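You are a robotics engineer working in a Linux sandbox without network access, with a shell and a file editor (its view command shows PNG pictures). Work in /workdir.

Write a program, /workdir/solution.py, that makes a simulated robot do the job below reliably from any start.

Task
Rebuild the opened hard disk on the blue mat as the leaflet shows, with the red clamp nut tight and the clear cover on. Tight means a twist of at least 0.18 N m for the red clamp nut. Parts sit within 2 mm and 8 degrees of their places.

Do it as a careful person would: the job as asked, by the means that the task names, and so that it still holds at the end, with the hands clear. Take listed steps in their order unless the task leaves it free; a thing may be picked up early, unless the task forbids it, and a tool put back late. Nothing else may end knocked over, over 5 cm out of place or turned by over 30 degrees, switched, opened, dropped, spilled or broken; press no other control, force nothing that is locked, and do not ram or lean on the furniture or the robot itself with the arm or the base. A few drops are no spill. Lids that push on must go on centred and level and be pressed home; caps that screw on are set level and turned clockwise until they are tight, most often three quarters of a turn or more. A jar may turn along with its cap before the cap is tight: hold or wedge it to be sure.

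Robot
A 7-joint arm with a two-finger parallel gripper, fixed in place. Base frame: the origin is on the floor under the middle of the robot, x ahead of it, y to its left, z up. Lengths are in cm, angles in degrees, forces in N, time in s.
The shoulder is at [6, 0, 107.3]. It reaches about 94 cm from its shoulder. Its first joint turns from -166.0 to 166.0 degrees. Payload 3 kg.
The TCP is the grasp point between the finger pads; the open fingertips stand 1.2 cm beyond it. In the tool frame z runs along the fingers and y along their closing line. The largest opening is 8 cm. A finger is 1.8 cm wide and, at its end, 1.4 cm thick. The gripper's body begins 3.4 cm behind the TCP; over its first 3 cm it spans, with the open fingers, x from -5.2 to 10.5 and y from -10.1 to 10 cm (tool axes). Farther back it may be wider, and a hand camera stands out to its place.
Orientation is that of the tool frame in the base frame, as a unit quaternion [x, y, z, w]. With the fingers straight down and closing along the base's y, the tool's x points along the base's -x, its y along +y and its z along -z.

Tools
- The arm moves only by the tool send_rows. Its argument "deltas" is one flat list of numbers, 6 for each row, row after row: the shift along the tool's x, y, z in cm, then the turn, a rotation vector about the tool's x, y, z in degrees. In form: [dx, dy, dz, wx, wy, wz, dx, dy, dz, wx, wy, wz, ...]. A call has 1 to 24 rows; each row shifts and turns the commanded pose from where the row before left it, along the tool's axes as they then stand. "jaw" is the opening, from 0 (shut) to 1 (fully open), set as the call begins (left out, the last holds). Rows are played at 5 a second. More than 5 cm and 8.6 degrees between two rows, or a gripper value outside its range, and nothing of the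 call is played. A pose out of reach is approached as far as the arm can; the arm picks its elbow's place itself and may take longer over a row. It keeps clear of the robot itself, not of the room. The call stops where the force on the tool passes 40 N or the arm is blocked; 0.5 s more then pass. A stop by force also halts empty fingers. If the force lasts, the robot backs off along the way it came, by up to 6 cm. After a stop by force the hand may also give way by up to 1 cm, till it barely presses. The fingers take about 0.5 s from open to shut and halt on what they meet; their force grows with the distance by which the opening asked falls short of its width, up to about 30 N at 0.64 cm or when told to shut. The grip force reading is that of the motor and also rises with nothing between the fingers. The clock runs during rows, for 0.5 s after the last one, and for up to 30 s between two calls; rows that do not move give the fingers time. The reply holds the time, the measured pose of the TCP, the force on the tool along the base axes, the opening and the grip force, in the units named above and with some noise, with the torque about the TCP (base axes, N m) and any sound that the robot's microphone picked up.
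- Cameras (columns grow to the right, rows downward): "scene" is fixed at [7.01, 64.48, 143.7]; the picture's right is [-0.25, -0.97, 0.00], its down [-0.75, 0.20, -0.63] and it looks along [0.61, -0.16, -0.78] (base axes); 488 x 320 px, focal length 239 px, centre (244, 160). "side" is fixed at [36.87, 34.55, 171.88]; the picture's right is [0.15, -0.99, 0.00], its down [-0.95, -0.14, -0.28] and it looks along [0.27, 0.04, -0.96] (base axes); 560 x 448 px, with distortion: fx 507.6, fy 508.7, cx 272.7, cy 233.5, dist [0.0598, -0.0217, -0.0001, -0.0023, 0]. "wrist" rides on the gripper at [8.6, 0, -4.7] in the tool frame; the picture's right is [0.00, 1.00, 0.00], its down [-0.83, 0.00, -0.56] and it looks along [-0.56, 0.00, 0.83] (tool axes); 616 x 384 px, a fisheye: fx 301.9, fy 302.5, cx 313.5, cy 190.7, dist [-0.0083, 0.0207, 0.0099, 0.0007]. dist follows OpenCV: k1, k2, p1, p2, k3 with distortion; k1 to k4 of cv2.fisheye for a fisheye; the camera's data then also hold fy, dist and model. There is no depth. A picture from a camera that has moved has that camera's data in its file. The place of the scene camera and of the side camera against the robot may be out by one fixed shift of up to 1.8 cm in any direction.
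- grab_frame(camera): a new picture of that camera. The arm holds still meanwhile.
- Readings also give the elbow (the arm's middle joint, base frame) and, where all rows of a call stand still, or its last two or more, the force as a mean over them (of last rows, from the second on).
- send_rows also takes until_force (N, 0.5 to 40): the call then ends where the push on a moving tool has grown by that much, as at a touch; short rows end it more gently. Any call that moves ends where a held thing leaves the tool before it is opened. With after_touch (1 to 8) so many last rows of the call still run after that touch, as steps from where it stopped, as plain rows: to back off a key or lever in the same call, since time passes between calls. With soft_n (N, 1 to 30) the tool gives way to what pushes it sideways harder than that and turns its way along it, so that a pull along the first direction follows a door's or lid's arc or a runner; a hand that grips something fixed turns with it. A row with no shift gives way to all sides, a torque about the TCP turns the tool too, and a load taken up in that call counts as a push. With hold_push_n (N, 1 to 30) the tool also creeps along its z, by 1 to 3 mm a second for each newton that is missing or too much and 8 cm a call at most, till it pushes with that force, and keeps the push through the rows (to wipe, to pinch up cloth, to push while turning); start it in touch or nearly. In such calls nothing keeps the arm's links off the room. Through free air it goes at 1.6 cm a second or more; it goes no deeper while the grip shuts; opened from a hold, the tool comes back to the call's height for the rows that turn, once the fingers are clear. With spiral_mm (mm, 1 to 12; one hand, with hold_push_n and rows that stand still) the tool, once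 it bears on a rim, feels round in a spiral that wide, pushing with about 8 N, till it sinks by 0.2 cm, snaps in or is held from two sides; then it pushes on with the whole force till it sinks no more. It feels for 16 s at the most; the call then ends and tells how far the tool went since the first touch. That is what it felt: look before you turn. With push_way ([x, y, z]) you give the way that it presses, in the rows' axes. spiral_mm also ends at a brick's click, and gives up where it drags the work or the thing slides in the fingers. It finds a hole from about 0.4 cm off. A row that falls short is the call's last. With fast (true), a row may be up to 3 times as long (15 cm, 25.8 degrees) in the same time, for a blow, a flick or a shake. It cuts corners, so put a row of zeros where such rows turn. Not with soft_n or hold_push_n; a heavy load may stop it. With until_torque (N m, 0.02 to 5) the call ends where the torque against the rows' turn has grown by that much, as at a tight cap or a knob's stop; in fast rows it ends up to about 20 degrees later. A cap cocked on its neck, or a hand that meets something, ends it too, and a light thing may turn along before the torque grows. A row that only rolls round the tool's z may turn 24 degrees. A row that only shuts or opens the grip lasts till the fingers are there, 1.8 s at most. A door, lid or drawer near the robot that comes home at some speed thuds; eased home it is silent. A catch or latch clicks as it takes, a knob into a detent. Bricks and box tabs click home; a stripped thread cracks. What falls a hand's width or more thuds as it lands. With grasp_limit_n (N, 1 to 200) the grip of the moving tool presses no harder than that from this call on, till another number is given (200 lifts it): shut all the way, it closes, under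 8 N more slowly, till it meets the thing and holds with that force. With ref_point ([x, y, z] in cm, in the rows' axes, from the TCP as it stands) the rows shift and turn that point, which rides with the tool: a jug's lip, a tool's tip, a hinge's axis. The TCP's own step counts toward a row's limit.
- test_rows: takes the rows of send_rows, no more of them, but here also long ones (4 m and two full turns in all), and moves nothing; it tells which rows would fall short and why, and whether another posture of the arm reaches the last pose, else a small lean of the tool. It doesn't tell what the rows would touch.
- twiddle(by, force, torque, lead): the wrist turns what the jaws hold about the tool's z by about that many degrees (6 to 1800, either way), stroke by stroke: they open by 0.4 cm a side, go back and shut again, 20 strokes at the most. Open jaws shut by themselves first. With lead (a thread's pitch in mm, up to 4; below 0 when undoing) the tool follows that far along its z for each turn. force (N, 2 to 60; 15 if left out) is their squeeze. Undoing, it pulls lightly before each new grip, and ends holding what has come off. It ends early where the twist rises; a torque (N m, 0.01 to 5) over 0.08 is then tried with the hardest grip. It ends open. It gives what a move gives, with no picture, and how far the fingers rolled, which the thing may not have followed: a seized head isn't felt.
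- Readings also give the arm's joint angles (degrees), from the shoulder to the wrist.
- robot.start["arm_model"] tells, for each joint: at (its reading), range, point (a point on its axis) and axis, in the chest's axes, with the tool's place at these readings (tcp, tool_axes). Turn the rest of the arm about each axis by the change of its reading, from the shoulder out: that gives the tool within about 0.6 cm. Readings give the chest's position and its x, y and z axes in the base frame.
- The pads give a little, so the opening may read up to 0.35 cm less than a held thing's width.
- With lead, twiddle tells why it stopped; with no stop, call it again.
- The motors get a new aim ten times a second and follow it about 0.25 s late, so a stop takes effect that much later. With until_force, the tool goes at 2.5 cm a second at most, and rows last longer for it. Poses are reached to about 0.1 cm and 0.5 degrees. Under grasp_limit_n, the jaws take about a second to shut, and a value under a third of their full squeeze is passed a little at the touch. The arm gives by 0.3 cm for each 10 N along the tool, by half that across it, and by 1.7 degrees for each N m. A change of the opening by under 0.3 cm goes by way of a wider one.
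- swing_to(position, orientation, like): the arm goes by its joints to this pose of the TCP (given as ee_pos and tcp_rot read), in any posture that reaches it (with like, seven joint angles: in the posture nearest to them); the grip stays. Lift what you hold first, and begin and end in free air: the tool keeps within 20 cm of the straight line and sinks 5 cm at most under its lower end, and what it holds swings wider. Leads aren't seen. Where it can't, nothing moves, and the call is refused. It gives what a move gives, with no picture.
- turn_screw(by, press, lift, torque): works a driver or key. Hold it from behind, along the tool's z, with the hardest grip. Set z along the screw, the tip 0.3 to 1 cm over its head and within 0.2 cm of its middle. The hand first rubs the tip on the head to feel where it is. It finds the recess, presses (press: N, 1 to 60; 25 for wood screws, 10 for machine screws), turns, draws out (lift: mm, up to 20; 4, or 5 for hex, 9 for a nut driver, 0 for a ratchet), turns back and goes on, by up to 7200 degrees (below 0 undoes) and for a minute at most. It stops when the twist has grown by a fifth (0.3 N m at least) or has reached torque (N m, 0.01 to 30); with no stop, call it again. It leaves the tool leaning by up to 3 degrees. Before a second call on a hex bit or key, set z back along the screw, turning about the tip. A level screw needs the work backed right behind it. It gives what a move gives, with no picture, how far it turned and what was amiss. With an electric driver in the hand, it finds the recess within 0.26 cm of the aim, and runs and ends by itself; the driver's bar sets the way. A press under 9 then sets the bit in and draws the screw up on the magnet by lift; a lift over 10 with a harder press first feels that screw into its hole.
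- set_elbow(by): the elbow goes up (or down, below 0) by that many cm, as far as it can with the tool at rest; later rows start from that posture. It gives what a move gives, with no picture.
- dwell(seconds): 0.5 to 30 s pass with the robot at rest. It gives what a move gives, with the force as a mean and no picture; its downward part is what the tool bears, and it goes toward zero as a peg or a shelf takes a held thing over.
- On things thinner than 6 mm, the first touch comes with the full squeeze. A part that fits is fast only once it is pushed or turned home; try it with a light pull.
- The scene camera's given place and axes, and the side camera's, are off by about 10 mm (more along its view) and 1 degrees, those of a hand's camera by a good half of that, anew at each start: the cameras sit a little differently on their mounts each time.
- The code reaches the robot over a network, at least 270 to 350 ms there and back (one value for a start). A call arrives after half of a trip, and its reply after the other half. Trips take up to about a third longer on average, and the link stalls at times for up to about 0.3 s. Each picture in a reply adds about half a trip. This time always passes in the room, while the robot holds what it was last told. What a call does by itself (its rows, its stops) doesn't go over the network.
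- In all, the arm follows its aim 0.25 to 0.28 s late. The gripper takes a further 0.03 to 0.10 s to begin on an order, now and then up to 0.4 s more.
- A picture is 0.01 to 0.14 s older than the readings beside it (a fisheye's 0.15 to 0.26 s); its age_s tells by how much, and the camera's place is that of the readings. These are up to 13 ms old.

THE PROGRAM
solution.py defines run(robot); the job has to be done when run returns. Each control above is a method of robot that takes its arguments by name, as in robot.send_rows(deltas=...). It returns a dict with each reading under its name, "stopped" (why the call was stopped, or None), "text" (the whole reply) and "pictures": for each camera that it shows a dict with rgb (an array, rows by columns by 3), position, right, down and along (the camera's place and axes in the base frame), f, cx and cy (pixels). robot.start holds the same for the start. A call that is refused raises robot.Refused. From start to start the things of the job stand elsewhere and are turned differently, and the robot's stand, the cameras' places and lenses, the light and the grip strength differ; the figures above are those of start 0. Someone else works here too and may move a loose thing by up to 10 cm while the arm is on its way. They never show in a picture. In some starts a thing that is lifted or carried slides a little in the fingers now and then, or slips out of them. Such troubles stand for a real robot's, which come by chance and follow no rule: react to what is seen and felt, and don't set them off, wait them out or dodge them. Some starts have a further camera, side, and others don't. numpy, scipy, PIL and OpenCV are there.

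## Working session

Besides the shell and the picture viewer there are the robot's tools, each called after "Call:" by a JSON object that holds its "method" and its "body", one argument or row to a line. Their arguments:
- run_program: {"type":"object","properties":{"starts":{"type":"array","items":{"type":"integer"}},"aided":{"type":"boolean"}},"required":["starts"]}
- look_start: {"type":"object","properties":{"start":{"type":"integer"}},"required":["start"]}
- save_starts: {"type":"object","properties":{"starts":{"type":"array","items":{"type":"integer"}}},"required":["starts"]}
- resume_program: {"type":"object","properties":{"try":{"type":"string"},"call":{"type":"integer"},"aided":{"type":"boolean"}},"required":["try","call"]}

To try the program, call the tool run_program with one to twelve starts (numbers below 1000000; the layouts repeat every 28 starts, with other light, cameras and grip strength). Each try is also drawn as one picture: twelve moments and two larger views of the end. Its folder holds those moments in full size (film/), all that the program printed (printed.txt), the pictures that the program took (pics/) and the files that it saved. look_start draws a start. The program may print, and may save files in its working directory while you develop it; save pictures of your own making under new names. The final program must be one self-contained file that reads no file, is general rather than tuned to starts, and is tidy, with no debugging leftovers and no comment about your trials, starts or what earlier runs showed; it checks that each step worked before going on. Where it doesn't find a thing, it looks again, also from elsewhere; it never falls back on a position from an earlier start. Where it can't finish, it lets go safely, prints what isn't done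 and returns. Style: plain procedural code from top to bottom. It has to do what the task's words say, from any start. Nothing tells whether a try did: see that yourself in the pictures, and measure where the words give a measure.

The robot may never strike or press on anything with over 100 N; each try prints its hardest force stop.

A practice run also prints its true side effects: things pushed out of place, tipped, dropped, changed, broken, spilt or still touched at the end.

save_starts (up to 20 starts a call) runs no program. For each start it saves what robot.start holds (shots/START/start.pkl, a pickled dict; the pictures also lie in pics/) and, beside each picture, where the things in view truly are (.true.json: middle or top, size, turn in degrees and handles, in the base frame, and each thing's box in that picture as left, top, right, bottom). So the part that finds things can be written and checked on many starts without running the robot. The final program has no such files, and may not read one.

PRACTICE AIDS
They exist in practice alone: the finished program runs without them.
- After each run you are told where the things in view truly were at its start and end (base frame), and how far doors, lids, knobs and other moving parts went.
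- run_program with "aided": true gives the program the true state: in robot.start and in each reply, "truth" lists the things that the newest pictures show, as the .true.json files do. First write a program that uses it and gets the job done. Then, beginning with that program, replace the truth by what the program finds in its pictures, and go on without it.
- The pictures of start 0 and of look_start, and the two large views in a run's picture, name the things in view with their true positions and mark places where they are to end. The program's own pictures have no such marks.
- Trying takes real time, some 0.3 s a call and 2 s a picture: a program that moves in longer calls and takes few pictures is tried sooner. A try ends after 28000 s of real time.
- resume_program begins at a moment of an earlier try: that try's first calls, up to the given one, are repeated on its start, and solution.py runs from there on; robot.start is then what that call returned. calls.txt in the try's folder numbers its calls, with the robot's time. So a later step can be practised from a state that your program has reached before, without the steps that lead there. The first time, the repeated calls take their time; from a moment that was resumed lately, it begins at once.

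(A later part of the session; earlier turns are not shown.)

View /workdir/tmp/a.png

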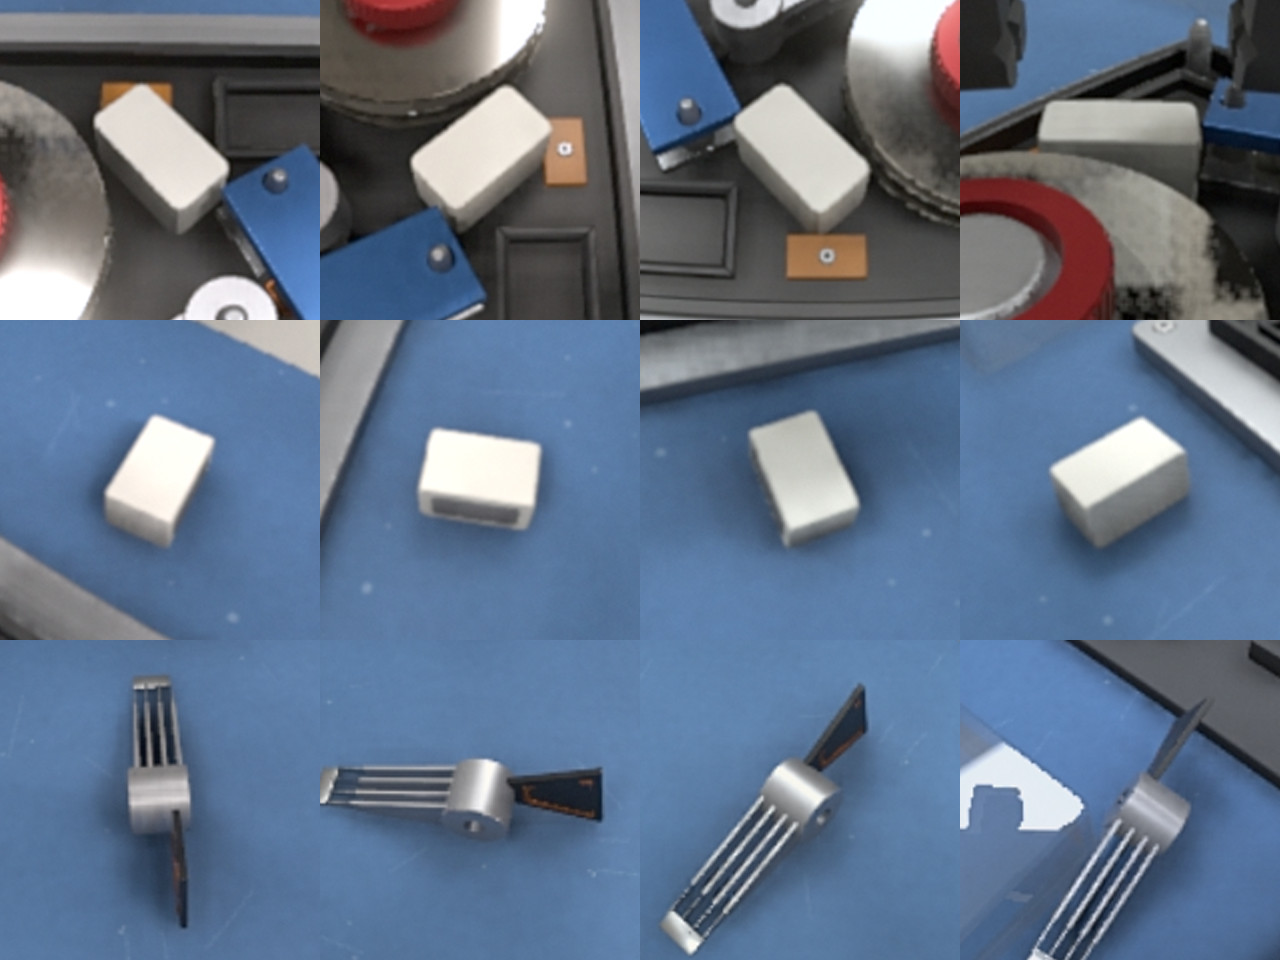

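```bash
cd /workdir; wc -l src/*; cat src/a_core.py src/b_models.py
```

```text
  192 src/a_core.py
  264 src/b_models.py
  180 src/c_see.py
  278 src/d_move.py
  143 src/e_find.py
  152 src/f_plan.py
  346 src/g_do.py
   28 src/x_collect.py
   55 src/x_debug.py
   23 src/x_drop.py
   20 src/x_insert.py
   15 src/x_retreat.py
   29 src/x_stick.py
   17 src/x_survey.py
 1742 total
"""Rebuild the opened hard disk on the blue mat in the order that its leaflet shows.

The wrist camera surveys the mat and is calibrated on the drive. Every part is found by fitting its outline to
several pictures, carried to its seat and looked at again. A part that is not on its seat is searched for, turned
upright or moved to a free spot if need be, and fitted again.

Lengths are in cm, angles in degrees. A pose is a position p and a rotation matrix R in the base frame.
    view:  a wrist picture with the camera's pose and lens
    model: the edges, colour zones, solid lumps and grips of one kind of part, in the part's own frame
    thing: a model at a pose, with the marks that its fit to the pictures earned
    seat:  a thing at its place in the drive, with the depth over which it has to slide straight down
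    grip:  the tool's pose in the part's frame, with the width between the fingers
    way:   a pose at which to take or leave a part, with the jaw's opening and the height left for it to fall
    plan:  a grip, a way to pick the part up and a way to place it
"""
from itertools import product

import cv2
import numpy as np
from scipy.ndimage import binary_fill_holes
from scipy.optimize import least_squares
from scipy.spatial.transform import Rotation

SHOULDER = np.array([6.0, 0.0, 107.3])
UPPER_ARM, FOREARM = 32.7, 39.3
MOUNT = np.array([8.58, 0.0, -4.75])  # the wrist camera in the tool frame
BENCH_HEIGHT = 75.2  # a rough value for the first look; the drive then gives the true one
UP = np.array([0.0, 0.0, 1.0])

# What is known so far: the latest reply, the tool's measured pose (p, R) and commanded pose (aim), the camera's
# calibration, the mat, its boards, the drive, the loose and the fitted parts, and the tool poses that failed.
STATE = {}


# ---------- Geometry and the arm's reach ----------

def unit(v):
    return v / (np.linalg.norm(v, axis=-1, keepdims=True) + 1e-12)


def wrap(angle, period=360.0):
    return (angle + period / 2) % period - period / 2


def heading(angle):
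    return np.array([np.cos(np.radians(angle)), np.sin(np.radians(angle)), 0.0])


def bearing(v):
    return np.degrees(np.arctan2(v[1], v[0]))


def turned(vector):
    return Rotation.from_rotvec(vector, degrees=True).as_matrix()


def tilt_of(R):
    return np.degrees(np.arccos(np.clip(R[2, 2], -1, 1)))


def leans(angles, directions):
    """No turn, and a lean by each angle in so many directions."""
    return [np.eye(3)] + [turned(angle * heading(a)) for angle in angles for a in np.arange(directions) * 360 / directions]


def levelled(R):
    """The nearest orientation that has one of its axes vertical."""
    index = np.abs(R[2]).argmax()
    axis = R[:, index] * np.sign(R[2, index])
    return turned(unit(np.cross(axis, UP)) * np.degrees(np.arccos(min(axis[2], 1)))) @ R


def plane(centre, yaw, width, depth, cell):
    """A level grid of points."""
    u, v = np.meshgrid(np.arange(-width / 2, width / 2 + 1e-6, cell), np.arange(-depth / 2, depth / 2 + 1e-6, cell))
    return np.asarray(centre) + u[..., None] * heading(yaw) + v[..., None] * heading(yaw + 90)


def attitude(yaw, lean=(0.0, 0.0)):
    """The tool's orientation with the fingers down, turned by yaw, and their tips leaning along a level vector."""
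    return turned([lean[1], -lean[0], 0.0]) @ turned(yaw * UP) @ np.diag([-1.0, 1.0, -1.0])


def yaw_and_lean(p, R):
    """The inverse of attitude, with the yaw counted from the middle of the last joint's range."""
    lean = unit(R[:2, 2]) * tilt_of(-R)
    yaw = bearing(-(turned([-lean[1], lean[0], 0.0]) @ R)[:, 0])
    middle = bearing(p - SHOULDER) + 45
    return middle + wrap(yaw - middle), lean


def wrist_offset(p, R):
    """The way from the shoulder to the wrist."""
    out = p - SHOULDER
    return out - 20.7 * R[:, 2] - 8.8 * unit(out - R[:, 2] * (out @ R[:, 2]))


def reachable(p, R, longest=70.4):
    """Whether the arm's length and the range of its wrist allow this pose with the elbow up."""
    yaw, lean = yaw_and_lean(p, R)
    wrist, outward = wrist_offset(p, R), lean @ unit((p - SHOULDER)[:2])
    span = np.linalg.norm(wrist)
    if not 24 < span < longest or abs(yaw - bearing(p - SHOULDER) - 45) > 150:
        return False
    forearm_dip = np.arccos((FOREARM ** 2 + span ** 2 - UPPER_ARM ** 2) / (2 * FOREARM * span)) - np.arcsin(wrist[2] / span)
    return np.linalg.norm(lean) - 62 < outward < 104 - np.degrees(forearm_dip)


# ---------- Pictures ----------

BLUE, DARK, PALE, GREY, AMBER, RED, LINES = range(7)  # channels: six colours, then lines by their direction
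MAT_COLOUR = np.float32([70, 102, 145])


def picture(raw):
    axes = Rotation.from_matrix(np.array([raw["right"], raw["down"], raw["along"]]).T).as_matrix()
    dist = raw.get("dist")
    return dict(rgb=raw["rgb"], at=np.array(raw["position"], float), axes=axes,
                f=np.array([raw["f"], raw.get("fy", raw["f"])]), centre=np.array([raw["cx"], raw["cy"]]),
                dist=np.zeros(4) if dist is None else np.array(dist), fisheye=raw.get("model") == "fisheye")


def project(pic, points):
    """The pixels that show these points."""
    local = (points - pic["at"]) @ pic["axes"]
    x, y, z = local[..., 0], local[..., 1], local[..., 2]
    r = np.sqrt(x * x + y * y) + 1e-9
    k = pic["dist"]
    if pic["fisheye"]:
        t = np.arctan2(r, z)
        t2 = t * t
        scale = t * (1 + t2 * (k[0] + t2 * (k[1] + t2 * (k[2] + t2 * k[3])))) / r
    else:
        z = np.maximum(z, 1e-3)
        t2 = np.minimum((r / z) ** 2, 2)
        scale = (1 + t2 * (k[0] + t2 * k[1])) / z
    return local[..., :2] * scale[..., None] * pic["f"] + pic["centre"]


def sample(image, uv, method=cv2.INTER_LINEAR):
    if not uv.size:
        return np.zeros(uv.shape[:-1] + image.shape[2:], image.dtype)
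    values = cv2.remap(image, uv.reshape(len(uv), -1, 2).astype(np.float32), None, method)
    return values.reshape(uv.shape[:-1] + image.shape[2:])


def is_blue(rgb):
    level = np.log(rgb + 8.0)
    return (level[..., 2] - level[..., 0] > 0.35) & (level[..., 2] - level[..., 1] > 0.12) & (rgb[..., 2] > 40)


def above(value, limit, width):
    """A soft comparison, from 0 to 1."""
    return np.clip((value - limit) / width + 0.5, 0, 1)


def colour_maps(rgb):
    """How well each pixel matches each of the six colours."""
    r, g, b = np.moveaxis(np.log(rgb + 10), -1, 0)
    neutral = above(0.3, np.abs(r - b - 0.05), 0.2) * above(0.25, np.abs(r - g), 0.15)
    light = (r + g) / 2
    return np.dstack([above(b - r, 0.35, 0.2) * above(b - g, 0.15, 0.1),
                      above(0.45, np.abs(r - b), 0.2) * above(4.55, light, 0.3),
                      neutral * above(light, 4.75, 0.4),
                      neutral,
                      above(g - b, 0.22, 0.2) * above(r - b, 0.33, 0.2) * above(0.85, r - g, 0.2) * above(r - g, -0.1, 0.1),
                      above(0.25, g - b, 0.2) * above(r - g, 0.5, 0.3)])


def mounted(view, error):
    """The view with its camera shifted and turned from the given place by the error of its mount."""
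    at, axes = view["given"]
    return dict(view, at=at + axes @ error[:3], axes=axes @ turned(error[3:]), error=error)


def develop(raw, p, R, gap):
    """Make a view of a wrist picture: balance its colours on the mat and mask the fingers."""
    view = picture(raw)
    view = mounted(dict(view, given=(view["at"], view["axes"]), tool=(p, R)), STATE["camera error"])
    rgb = raw["rgb"].astype(np.float32)
    blue = is_blue(rgb)
    if blue.sum() > 4000:
        STATE["gain"] = MAT_COLOUR / np.median(rgb[blue], 0)
    view["rgb"] = rgb * STATE["gain"]
    view["clear"] = np.zeros(blue.shape, np.float32)
    view["clear"][4:-4, 4:-4] = rgb.max(2)[4:-4, 4:-4] > 0
    for side in (1, -1):
        corners = np.array([(x, side * (gap / 2 + y), z) for x in (-1.0, 1.0) for y, z in
                            ((0, 1.3), (1.6, 1.3), (2.4, -1), (2.4, -4), (0, -4))])
        cv2.fillConvexPoly(view["clear"], cv2.convexHull(project(view, p + corners @ R.T).astype(np.int32)), 0)
    view["colours"] = np.uint8(255 * colour_maps(cv2.GaussianBlur(view["rgb"], (0, 0), 0.6)))
    return view


# ---------- Building blocks of the models ----------
# An edge is six vectors: a point, the way along it, the normals of its two faces (the second is zero for a marking
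# on one face), the way outward, and how the colour changes on going outward.
# A zone is a point, the normal there and a colour.
# A lump is a box or a post: its middle, its three half sizes, the radius of its corners and its yaw.

BRIGHTER, DARKER, COLDER, ANY = (0.6, 0.6, 0.6), (-0.6, -0.6, -0.6), (-1, 0, 1), (0, 0, 0)
UPRIGHT, OVERTURNED, ON_SIDE, ON_END = np.eye(3), turned([180, 0, 0]), turned([90, 0, 0]), turned([0, 90, 0])


def circle(radius, x=0.0, y=0.0):
    count = 24 if radius < 2 else 48
    return np.array([(x, y) + radius * heading(a)[:2] for a in np.arange(count) * 360 / count])


def rectangle(length, width, x=0.0, y=0.0):
    return np.array([(1, -1), (1, 1), (-1, 1), (-1, -1)]) * (length / 2, width / 2) + (x, y)


def rounded(length, width, bevel):
    corners = np.vstack([rectangle(length, width - 1.2 * bevel), rectangle(length - 1.2 * bevel, width)])
    return corners[[0, 1, 5, 6, 2, 3, 7, 4]]


def border(corners, spacing, closed=True):
    """Points on the sides of a polygon, each with the way along and the way outward."""
    for a, b in list(zip(corners, np.roll(corners, -1, 0)))[:len(corners) - (not closed)]:
        count = max(1, int(np.linalg.norm(b - a) / spacing))
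        along = np.r_[unit(b - a), 0]
        for t in (np.arange(count) + 0.5) / count:
            yield np.r_[a + (0.05 + 0.9 * t) * (b - a), 0], along, np.cross(along, UP)


def face(corners, z, outside, spacing=0.25, facing=1, closed=True):
    """The edges of a flat outline that shows from above (facing 1) or from below (facing -1)."""
    return [(p + z * UP, along, facing * UP, 0 * UP, out, outside) for p, along, out in border(corners, spacing, closed)]


def solid(corners, foot, top, outside, spacing=0.25):
    """The edges of an upright prism."""
    edges = [(p + z * UP, along, cap, out, cap + out, outside)
             for z, cap in ((top, UP), (foot, -UP)) for p, along, out in border(corners, spacing)]
    sides = [out for _, _, out in border(corners, np.inf)]
    for i, corner in enumerate(corners):
        for z in np.arange(foot + 0.2, top - 0.15, spacing):
            edges.append((np.r_[corner, z], UP, sides[i], sides[i - 1], sides[i] + sides[i - 1], outside))
    return edges


def swung(edges, R, shift=(0, 0, 0)):
    return [(R @ edge[0] + shift, *(R @ v for v in edge[1:5]), edge[5]) for edge in edges]


def long_sides(foot, top):
    """The edges of a yoke's plate that show from its two long sides."""
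    rims = face(rectangle(4.6, top - foot), 1.0, ANY, 0.4)
    return [edge for R in (ON_SIDE, ON_SIDE.T) for edge in swung(rims, R, (0, 0, (foot + top) / 2))]


def flanks(corners, foot, top):
    """The upper and lower edges of a prism that show from its left and from its right."""
    return [(p + z * UP, along, (0, 0.6 * np.sign(out[1]), 0), 0 * UP, cap, ANY)
            for z, cap in ((top, UP), (foot, -UP)) for p, along, out in border(corners, 0.25) if abs(out[1]) > 0.4]


def patch(corners, z, colour, spacing=0.5, facing=1):
    """Zones on a level face."""
    return [np.r_[p + z * UP, facing * UP, colour] for p, _, _ in border(corners, spacing)]


def walls(corners, levels, colour, spacing=0.4):
    """Zones on upright faces."""
    return [np.r_[p + z * UP, out, colour] for p, _, out in border(corners, spacing) for z in levels]


def lump(length, width, foot, top, x=0.0, y=0.0, yaw=0.0):
    return np.array([x, y, (foot + top) / 2, length / 2, width / 2, (top - foot) / 2, 0, yaw])


def post(radius, foot, top, x=0.0, y=0.0):
    return np.array([x, y, (foot + top) / 2, radius, radius, (top - foot) / 2, radius, 0])


def across(axis, width, height, depths=(0.6, 0.4, 0.2, 0.0), aside=0.0, along=0.0):
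    """A kind of grip: its point, its closing line, its width and how far the fingertips may go past the point."""
    return height * UP + aside * heading(axis - 90) + along * heading(axis), heading(axis), width, depths


def endwise(height, depths=(0.4, 0.1), aside=0.0):
    """A kind of grip from top to bottom, for a part that lies on its side."""
    return np.array([0, aside, height / 2]), UP, height, depths


def shape(name, edges, zones, lumps, **facts):
    """A model. The facts of a part are:

    count:   how many there are
    period:  the turn about its z after which it looks the same (0 if it is round)
    rests:   the orientations in which it may lie after a fall
    twins:   the turns after which it looks much the same
    doubt:   the quality of fit below which it counts as not seen
    tumbles: the angles by which to tip it over when it is upside down
    grips:   the kinds of grip that can fit it, and spare, those that can only move it
    """
    hull = np.array([np.r_[corner + (x, y), z + side * height]
                     for x, y, z, a, b, height, radius, _ in lumps for side in (1, -1)
                     for corner in (circle(radius)[::2] if radius else rectangle(2 * a, 2 * b))])
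    return dict(name=name, edges=np.array(edges, float), zones=np.array(zones, float), lumps=np.array(lumps), hull=hull,
                radius=np.linalg.norm(hull[:, :2], axis=1).max(), height=hull[:, 2].max(), **facts)


# ---------- The drive and its parts ----------

HUB, PIVOT, YOKES = (-2.81, 0.2), (2.605, -1.4), (4.47, -0.41)
RAMP_POCKET, FILTER_POCKET = (-1.595, -3.64), (4.21, 3.31)
SPINDLE_TOP = 3.45
ROLLS = [turned([0, pitch, 0]) @ turned([roll, 0, 0]) for pitch in (0, 18, -18) for roll in np.arange(0, 360, 22.5)]
SLOPES = leans([12, 25, 40, 60, 90], 16)
HALF_TURNS = [UPRIGHT, OVERTURNED, turned([0, 180, 0]), turned([0, 0, 180])]
SIGNS = [(1, 1), (1, -1), (-1, 1), (-1, -1)]

DRIVE = shape(
    "drive",
    [edge for edge in solid(rectangle(18.57, 13.35), 0.0, 0.77, COLDER, 0.6) if edge[2][2] > 0]
    + solid(rectangle(14.7, 10.2), 0.8, 1.68, BRIGHTER, 0.6)
    + face(rectangle(1.58, 0.89, 0.8, 3.81), 1.23, COLDER)
    + face(circle(1.55, *HUB), 1.53, DARKER),
    patch(rectangle(17.4, 11.9), 0.77, GREY, 2.5) + patch(rectangle(11, 6), 1.1, DARK, 2)
    + patch(rectangle(1, 0.4, 0.8, 3.81), 1.23, AMBER, 0.3) + patch(rectangle(0.8, 0.8, *HUB), 3.43, PALE, 0.3),
    [lump(18.6, 13.4, 0, 0.8), lump(14.7, 10.2, 0, 1.1), post(0.97, 0, SPINDLE_TOP, *HUB), post(1.55, 0, 1.5, *HUB),
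     post(0.25, 0, 3.0, *PIVOT), post(0.19, 0, 2.85, 3.575, 1.27), post(0.19, 0, 2.85, 5.365, -2.09),
     lump(1.8, 1.4, 0, 1.4, *RAMP_POCKET, 28), lump(3.1, 1.9, 0, 1.4, *FILTER_POCKET), lump(1.6, 0.9, 0, 1.2, 0.8, 3.81)]
    + [lump(14.7, 0.2, 0, 1.7, 0, 5 * side) for side in (1, -1)] + [lump(0.2, 10.2, 0, 1.7, 7.25 * side) for side in (1, -1)]
    + [post(0.33, 0, 2.4, 6.73 * u, 4.46 * v) for u, v in SIGNS] + [lump(1, 2, 0, 1.6, 7.9 * u, 3 * v) for u, v in SIGNS])

SLOT = np.array([(-1.45, 0.38), (-1.15, 0.18), (-0.35, 0.18), (-0.35, -0.18), (-1.15, -0.18), (-1.45, -0.38)])
RAMP = shape(
    "orange ramp",
    [edge for edge in solid(rectangle(1.4, 1.0), 0, 1.5, COLDER, 0.15) if edge[0][0] < 0.69 or edge[0][2] < 1.5]
    + face(np.array([(0.19, -0.35), (0.19, 0.35)]), 1.5, DARKER, 0.06, closed=False)
    + swung(face(SLOT, 0.7, DARKER, 0.15, closed=False), ON_END),
    patch(rectangle(0.5, 0.6, -0.3), 1.5, AMBER, 0.2) + patch(rectangle(1.0, 0.6), 0, AMBER, 0.3, -1)
    + walls(rectangle(1.4, 1.0), (0.3, 0.7, 1.1), AMBER, 0.3),
    [lump(1.4, 1.0, 0, 1.5)],
    count=1, period=360, rests=[UPRIGHT, ON_SIDE], twins=HALF_TURNS[1:] + [ON_END @ turn for turn in HALF_TURNS],
    doubt=0.5, tumbles=(70, 64), grips=[across(90, 1.0, 1.15)],
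    spare=[across(90, 1.0, 0.75, (0.3,)), across(0, 1.4, 0.75, (0.3,)), endwise(1.5)]
    + [across(90, 1.0, height, (0.05,), x) for height in (0.4, 1.1) for x in (0.35, -0.35)]
    + [across(0, 1.4, height, (0.05,), x) for height in (0.4, 0.9) for x in (0.15, -0.15)])

PLATTER = shape(
    "platter",
    face(circle(3.25), 0.13, ANY) + face(circle(1.0), 0.13, ANY),
    patch(circle(2.3), 0.13, GREY),
    [post(3.25, 0, 0.13)],
    count=3, period=0, rests=SLOPES, twins=[], doubt=0.44, tumbles=(60, 45),
    grips=[across(0, 6.5, 0.065, (0.3, 0.15, 0.0))], spare=[across(90, 6.5, 0.065, (0.2, 0.0))])

SPACER = shape(
    "spacer ring",
    solid(circle(1.45), 0, 0.4, COLDER) + face(circle(1.0)[::-1], 0.4, COLDER),
    patch(circle(1.22), 0.4, AMBER) + walls(circle(1.45), [0.2], AMBER),
    [post(1.45, 0, 0.4)],
    count=2, period=0, rests=SLOPES, twins=[], doubt=0.28, tumbles=(60, 45),
    grips=[across(0, 2.9, 0.2, (0.3, 0.15))], spare=[across(angle, 2.9, 0.2, (0.2, 0.03)) for angle in (0, 90)])

NUT = shape(
    "red clamp nut",
    solid(circle(1.5), 0, 0.75, COLDER) + face(circle(0.99)[::-1], 0.75, COLDER),
    patch(circle(1.22), 0.75, RED) + walls(circle(1.5), [0.4], RED),
    [post(1.5, 0, 0.75)],
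    count=1, period=0, rests=SLOPES, twins=[], doubt=0.36, tumbles=(60, 45),
    grips=[across(0, 3.0, 0.4, (0.4, 0.28))], spare=[across(angle, 3.0, 0.4, (0.2, 0.03)) for angle in (0, 90)])

SILVER_YOKE = shape(
    "silver yoke",
    face(rectangle(4.6, 2.0), 0.25, ANY) + face(rectangle(4.6, 2.0), 0, ANY, facing=-1) + long_sides(0, 0.25)
    + [edge for x in (1.9, -1.9) for edge in
       face(circle(0.39, x), 1.0, ANY)[::2] + face(circle(0.22, x)[::-1], 1.0, DARKER)[::3]
       + face(circle(0.22, x)[::-1], 0, DARKER, facing=-1)[::3]],
    patch(rectangle(4.2, 1.7), 0.25, PALE) + patch(rectangle(2, 0.6), 0.4, GREY, 0.22)
    + patch(rectangle(3.0, 1.4), 0, GREY, facing=-1) + walls(rectangle(4.6, 2.0), [0.12], PALE),
    [lump(4.6, 2.0, 0, 0.45), post(0.39, 0, 1.0, 1.9), post(0.39, 0, 1.0, -1.9)],
    count=1, period=180, rests=ROLLS, twins=[OVERTURNED], doubt=0.44, tumbles=(110, 104),
    grips=[across(0, 4.6, 0.15, (0.25, 0.1, 0.0))],
    spare=[across(90, 2.0, 0.12, (0.3, 0.1, 0.0), x) for x in (0, 1.0, 1.9)]
    + [across(0, 4.6, 0.12, (0.1, 0.0), 0.6), endwise(0.45, aside=0.3)])

BLUE_YOKE = shape(
    "blue yoke",
    face(rectangle(4.6, 2.0), 0.55, ANY) + face(rectangle(4.6, 2.0), 0.3, ANY, facing=-1) + long_sides(0.3, 0.55)
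    + [edge for x in (1.9, -1.9) for z, facing in ((0.55, 1), (0.3, -1))
       for edge in face(circle(0.25, x)[::-1], z, DARKER, facing=facing)[::3]],
    patch(rectangle(4.2, 1.6), 0.55, BLUE) + patch(rectangle(2, 0.6), 0.55, BLUE)
    + patch(rectangle(4.2, 1.8), 0.3, BLUE, facing=-1) + patch(rectangle(1.6, 0.5), 0, GREY, facing=-1)
    + walls(rectangle(4.6, 2.0), [0.42], BLUE),
    [lump(4.6, 2.0, 0.3, 0.55), lump(2.4, 1.0, 0, 0.3)],
    count=1, period=180, rests=ROLLS, twins=[OVERTURNED], doubt=0.36, tumbles=(110, 104),
    grips=[across(0, 4.6, 0.4, (0.35, 0.2))],
    spare=[across(90, 2.0, 0.42, (0.3, 0.1, -0.07), x) for x in (0, 1.0, 1.9)]
    + [across(0, 4.6, 0.42, (0.1, -0.07), 0.6), endwise(0.55, aside=0.3)])

ARM = np.array([(-0.7, 0.55), (-3.1, 0.22), (-4.4, 0.06), (-4.4, -0.06), (-3.1, -0.22), (-0.7, -0.55)])
COIL = np.array([(0.9, -0.5), (2.84, -1.14), (2.84, 1.14), (0.9, 0.5)])
HEAD = shape(
    "head stack",
    [edge for hub, arm, coil, facing in ((1.4, 1.25, 0.45, 1), (0, 0.1, 0.3, -1)) for edge in
     face(np.roll(circle(0.77), 9, 0)[:19], hub, ANY, facing=facing, closed=False)
     + face(circle(0.28)[::-1], hub, DARKER, facing=facing)[::2]
     + face(ARM, arm, ANY, facing=facing, closed=False) + face(COIL, coil, ANY, facing=facing, closed=False)]
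    + flanks(circle(0.77), 0, 1.4) + flanks(ARM, 0.1, 1.25) + flanks(COIL, 0.3, 0.45)
    + [((x, y * side, z), UP, (0, 0.6 * side, 0), 0 * UP, (-1, 0, 0), ANY)
       for x, y in ((-4.45, 0), (0, 0.77)) for z in np.arange(0.2, 1.2, 0.15) for side in (1, -1)],
    [zone for z, low, facing in ((1.35, 0.45, 1), (0.05, 0.3, -1)) for zone in
     patch(circle(0.52)[::3], z, PALE, facing=facing) + patch(rectangle(2, 0.2, -1.8), z, PALE, facing=facing)
     + patch(rectangle(0.1, 0.1), z, DARK, facing=facing) + patch(rectangle(0.8, 0.4, 1.9), low, DARK, 0.3, facing)]
    + walls(circle(0.77), (0.4, 1.0), GREY) + walls(ARM[1:5], (0.7,), GREY, 1.0) + walls(COIL, (0.38,), DARK),
    [post(0.77, 0, 1.4), lump(2.0, 0.9, 0.1, 1.25, -1.5), lump(2.0, 0.4, 0.1, 1.25, -3.5),
     lump(1.0, 1.5, 0.3, 0.45, 1.35), lump(1.0, 2.28, 0.3, 0.45, 2.34)],
    count=1, period=360, twins=[OVERTURNED], doubt=0.36, tumbles=(112, 106),
    rests=[slope @ side for slope in leans([20], 6) for side in (UPRIGHT, OVERTURNED)]
    + [turned([0, -10, 0]) @ side for side in (ON_SIDE, ON_SIDE.T)],
    grips=[across(90, 1.55, 1.0, (0.45, 0.25))],
    spare=[across(angle, 1.55, height, (0.3, 0.05)) for angle in (90, 72, 108) for height in (0.9, 0.4)]
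    + [across(0, 7.35, 0.38, (0.3, 0.05), along=-0.83), endwise(1.4)])

FILTER = shape(
    "white filter",
    solid(rounded(2.6, 1.4, 0.25), 0, 1.58, (-1, -0.5, 0), 0.2) + face(rounded(1.98, 0.89, 0.2), 1.58, BRIGHTER, 0.2),
    patch(rectangle(2.3, 1.12), 1.58, PALE, 0.3) + patch(rectangle(1.4, 0.3), 1.58, GREY)
    + patch(rectangle(2, 0.8), 0, PALE, 0.3, -1) + walls(rectangle(2.6, 1.4), (0.4, 0.8, 1.2), PALE),
    [lump(2.6, 1.4, 0, 1.6)],
    count=1, period=180, rests=[UPRIGHT, ON_SIDE, ON_END], twins=[OVERTURNED, ON_SIDE, ON_SIDE.T],
    doubt=0.36, tumbles=(70, 64), grips=[across(0, 2.6, 1.2), across(90, 1.4, 1.2)],
    spare=[across(0, 2.6, 0.8, (0.3,)), endwise(1.6), endwise(1.6, (0.05,), 0.3)]
    + [across(90, 1.4, height, (0.3, 0.05), x) for x in (0, 0.8) for height in (0.4, 1.2)]
    + [across(0, 2.6, height, (0.05,), 0.3) for height in (0.4, 1.2)])

COVER = shape(
    "clear cover",
    solid(rectangle(14.7, 10.2), 0, 2.15, COLDER, 0.9) + solid(circle(1.09), 2.8, 4.12, BRIGHTER),
    patch(circle(0.8)[::2], 4.12, DARK) + patch(rectangle(0.3, 0.3), 4.12, DARK) + patch(circle(0.6)[::2], 4.12, GREY),
    [lump(14.7, 10.2, 0, 2.25), post(1.1, 2.2, 4.25)],
    count=1, period=180, rests=leans([7, 14], 4), twins=[], doubt=0.22, tumbles=(),
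    grips=[across(angle, 2.2, 3.6, (0.7, 0.45)) for angle in range(0, 180, 15)], spare=[])

PARTS = [RAMP, PLATTER, SPACER, NUT, SILVER_YOKE, HEAD, BLUE_YOKE, FILTER, COVER]

# The leaflet's steps, in the drive's frame: the part, its spot, the height of its foot, its yaw and the height at
# which its pin or pocket begins. The nut's height is the one at which it meets the thread.
STEPS = [(RAMP, RAMP_POCKET, 1.1, 28, 1.4),
         (PLATTER, HUB, 1.5, 0, SPINDLE_TOP),
         (SPACER, HUB, 1.63, 0, SPINDLE_TOP),
         (PLATTER, HUB, 2.03, 0, SPINDLE_TOP),
         (SPACER, HUB, 2.16, 0, SPINDLE_TOP),
         (PLATTER, HUB, 2.56, 0, SPINDLE_TOP),
         (NUT, HUB, 2.98, 0, SPINDLE_TOP),
         (SILVER_YOKE, YOKES, 1.1, 118, 2.85),
         (HEAD, PIVOT, 1.35, 28, 3.0),
         (BLUE_YOKE, YOKES, 1.88, 118, 2.85),
         (FILTER, FILTER_POCKET, 1.1, 0, 1.4),
         (COVER, (0, 0), 1.66, 0, 2.6)]
```

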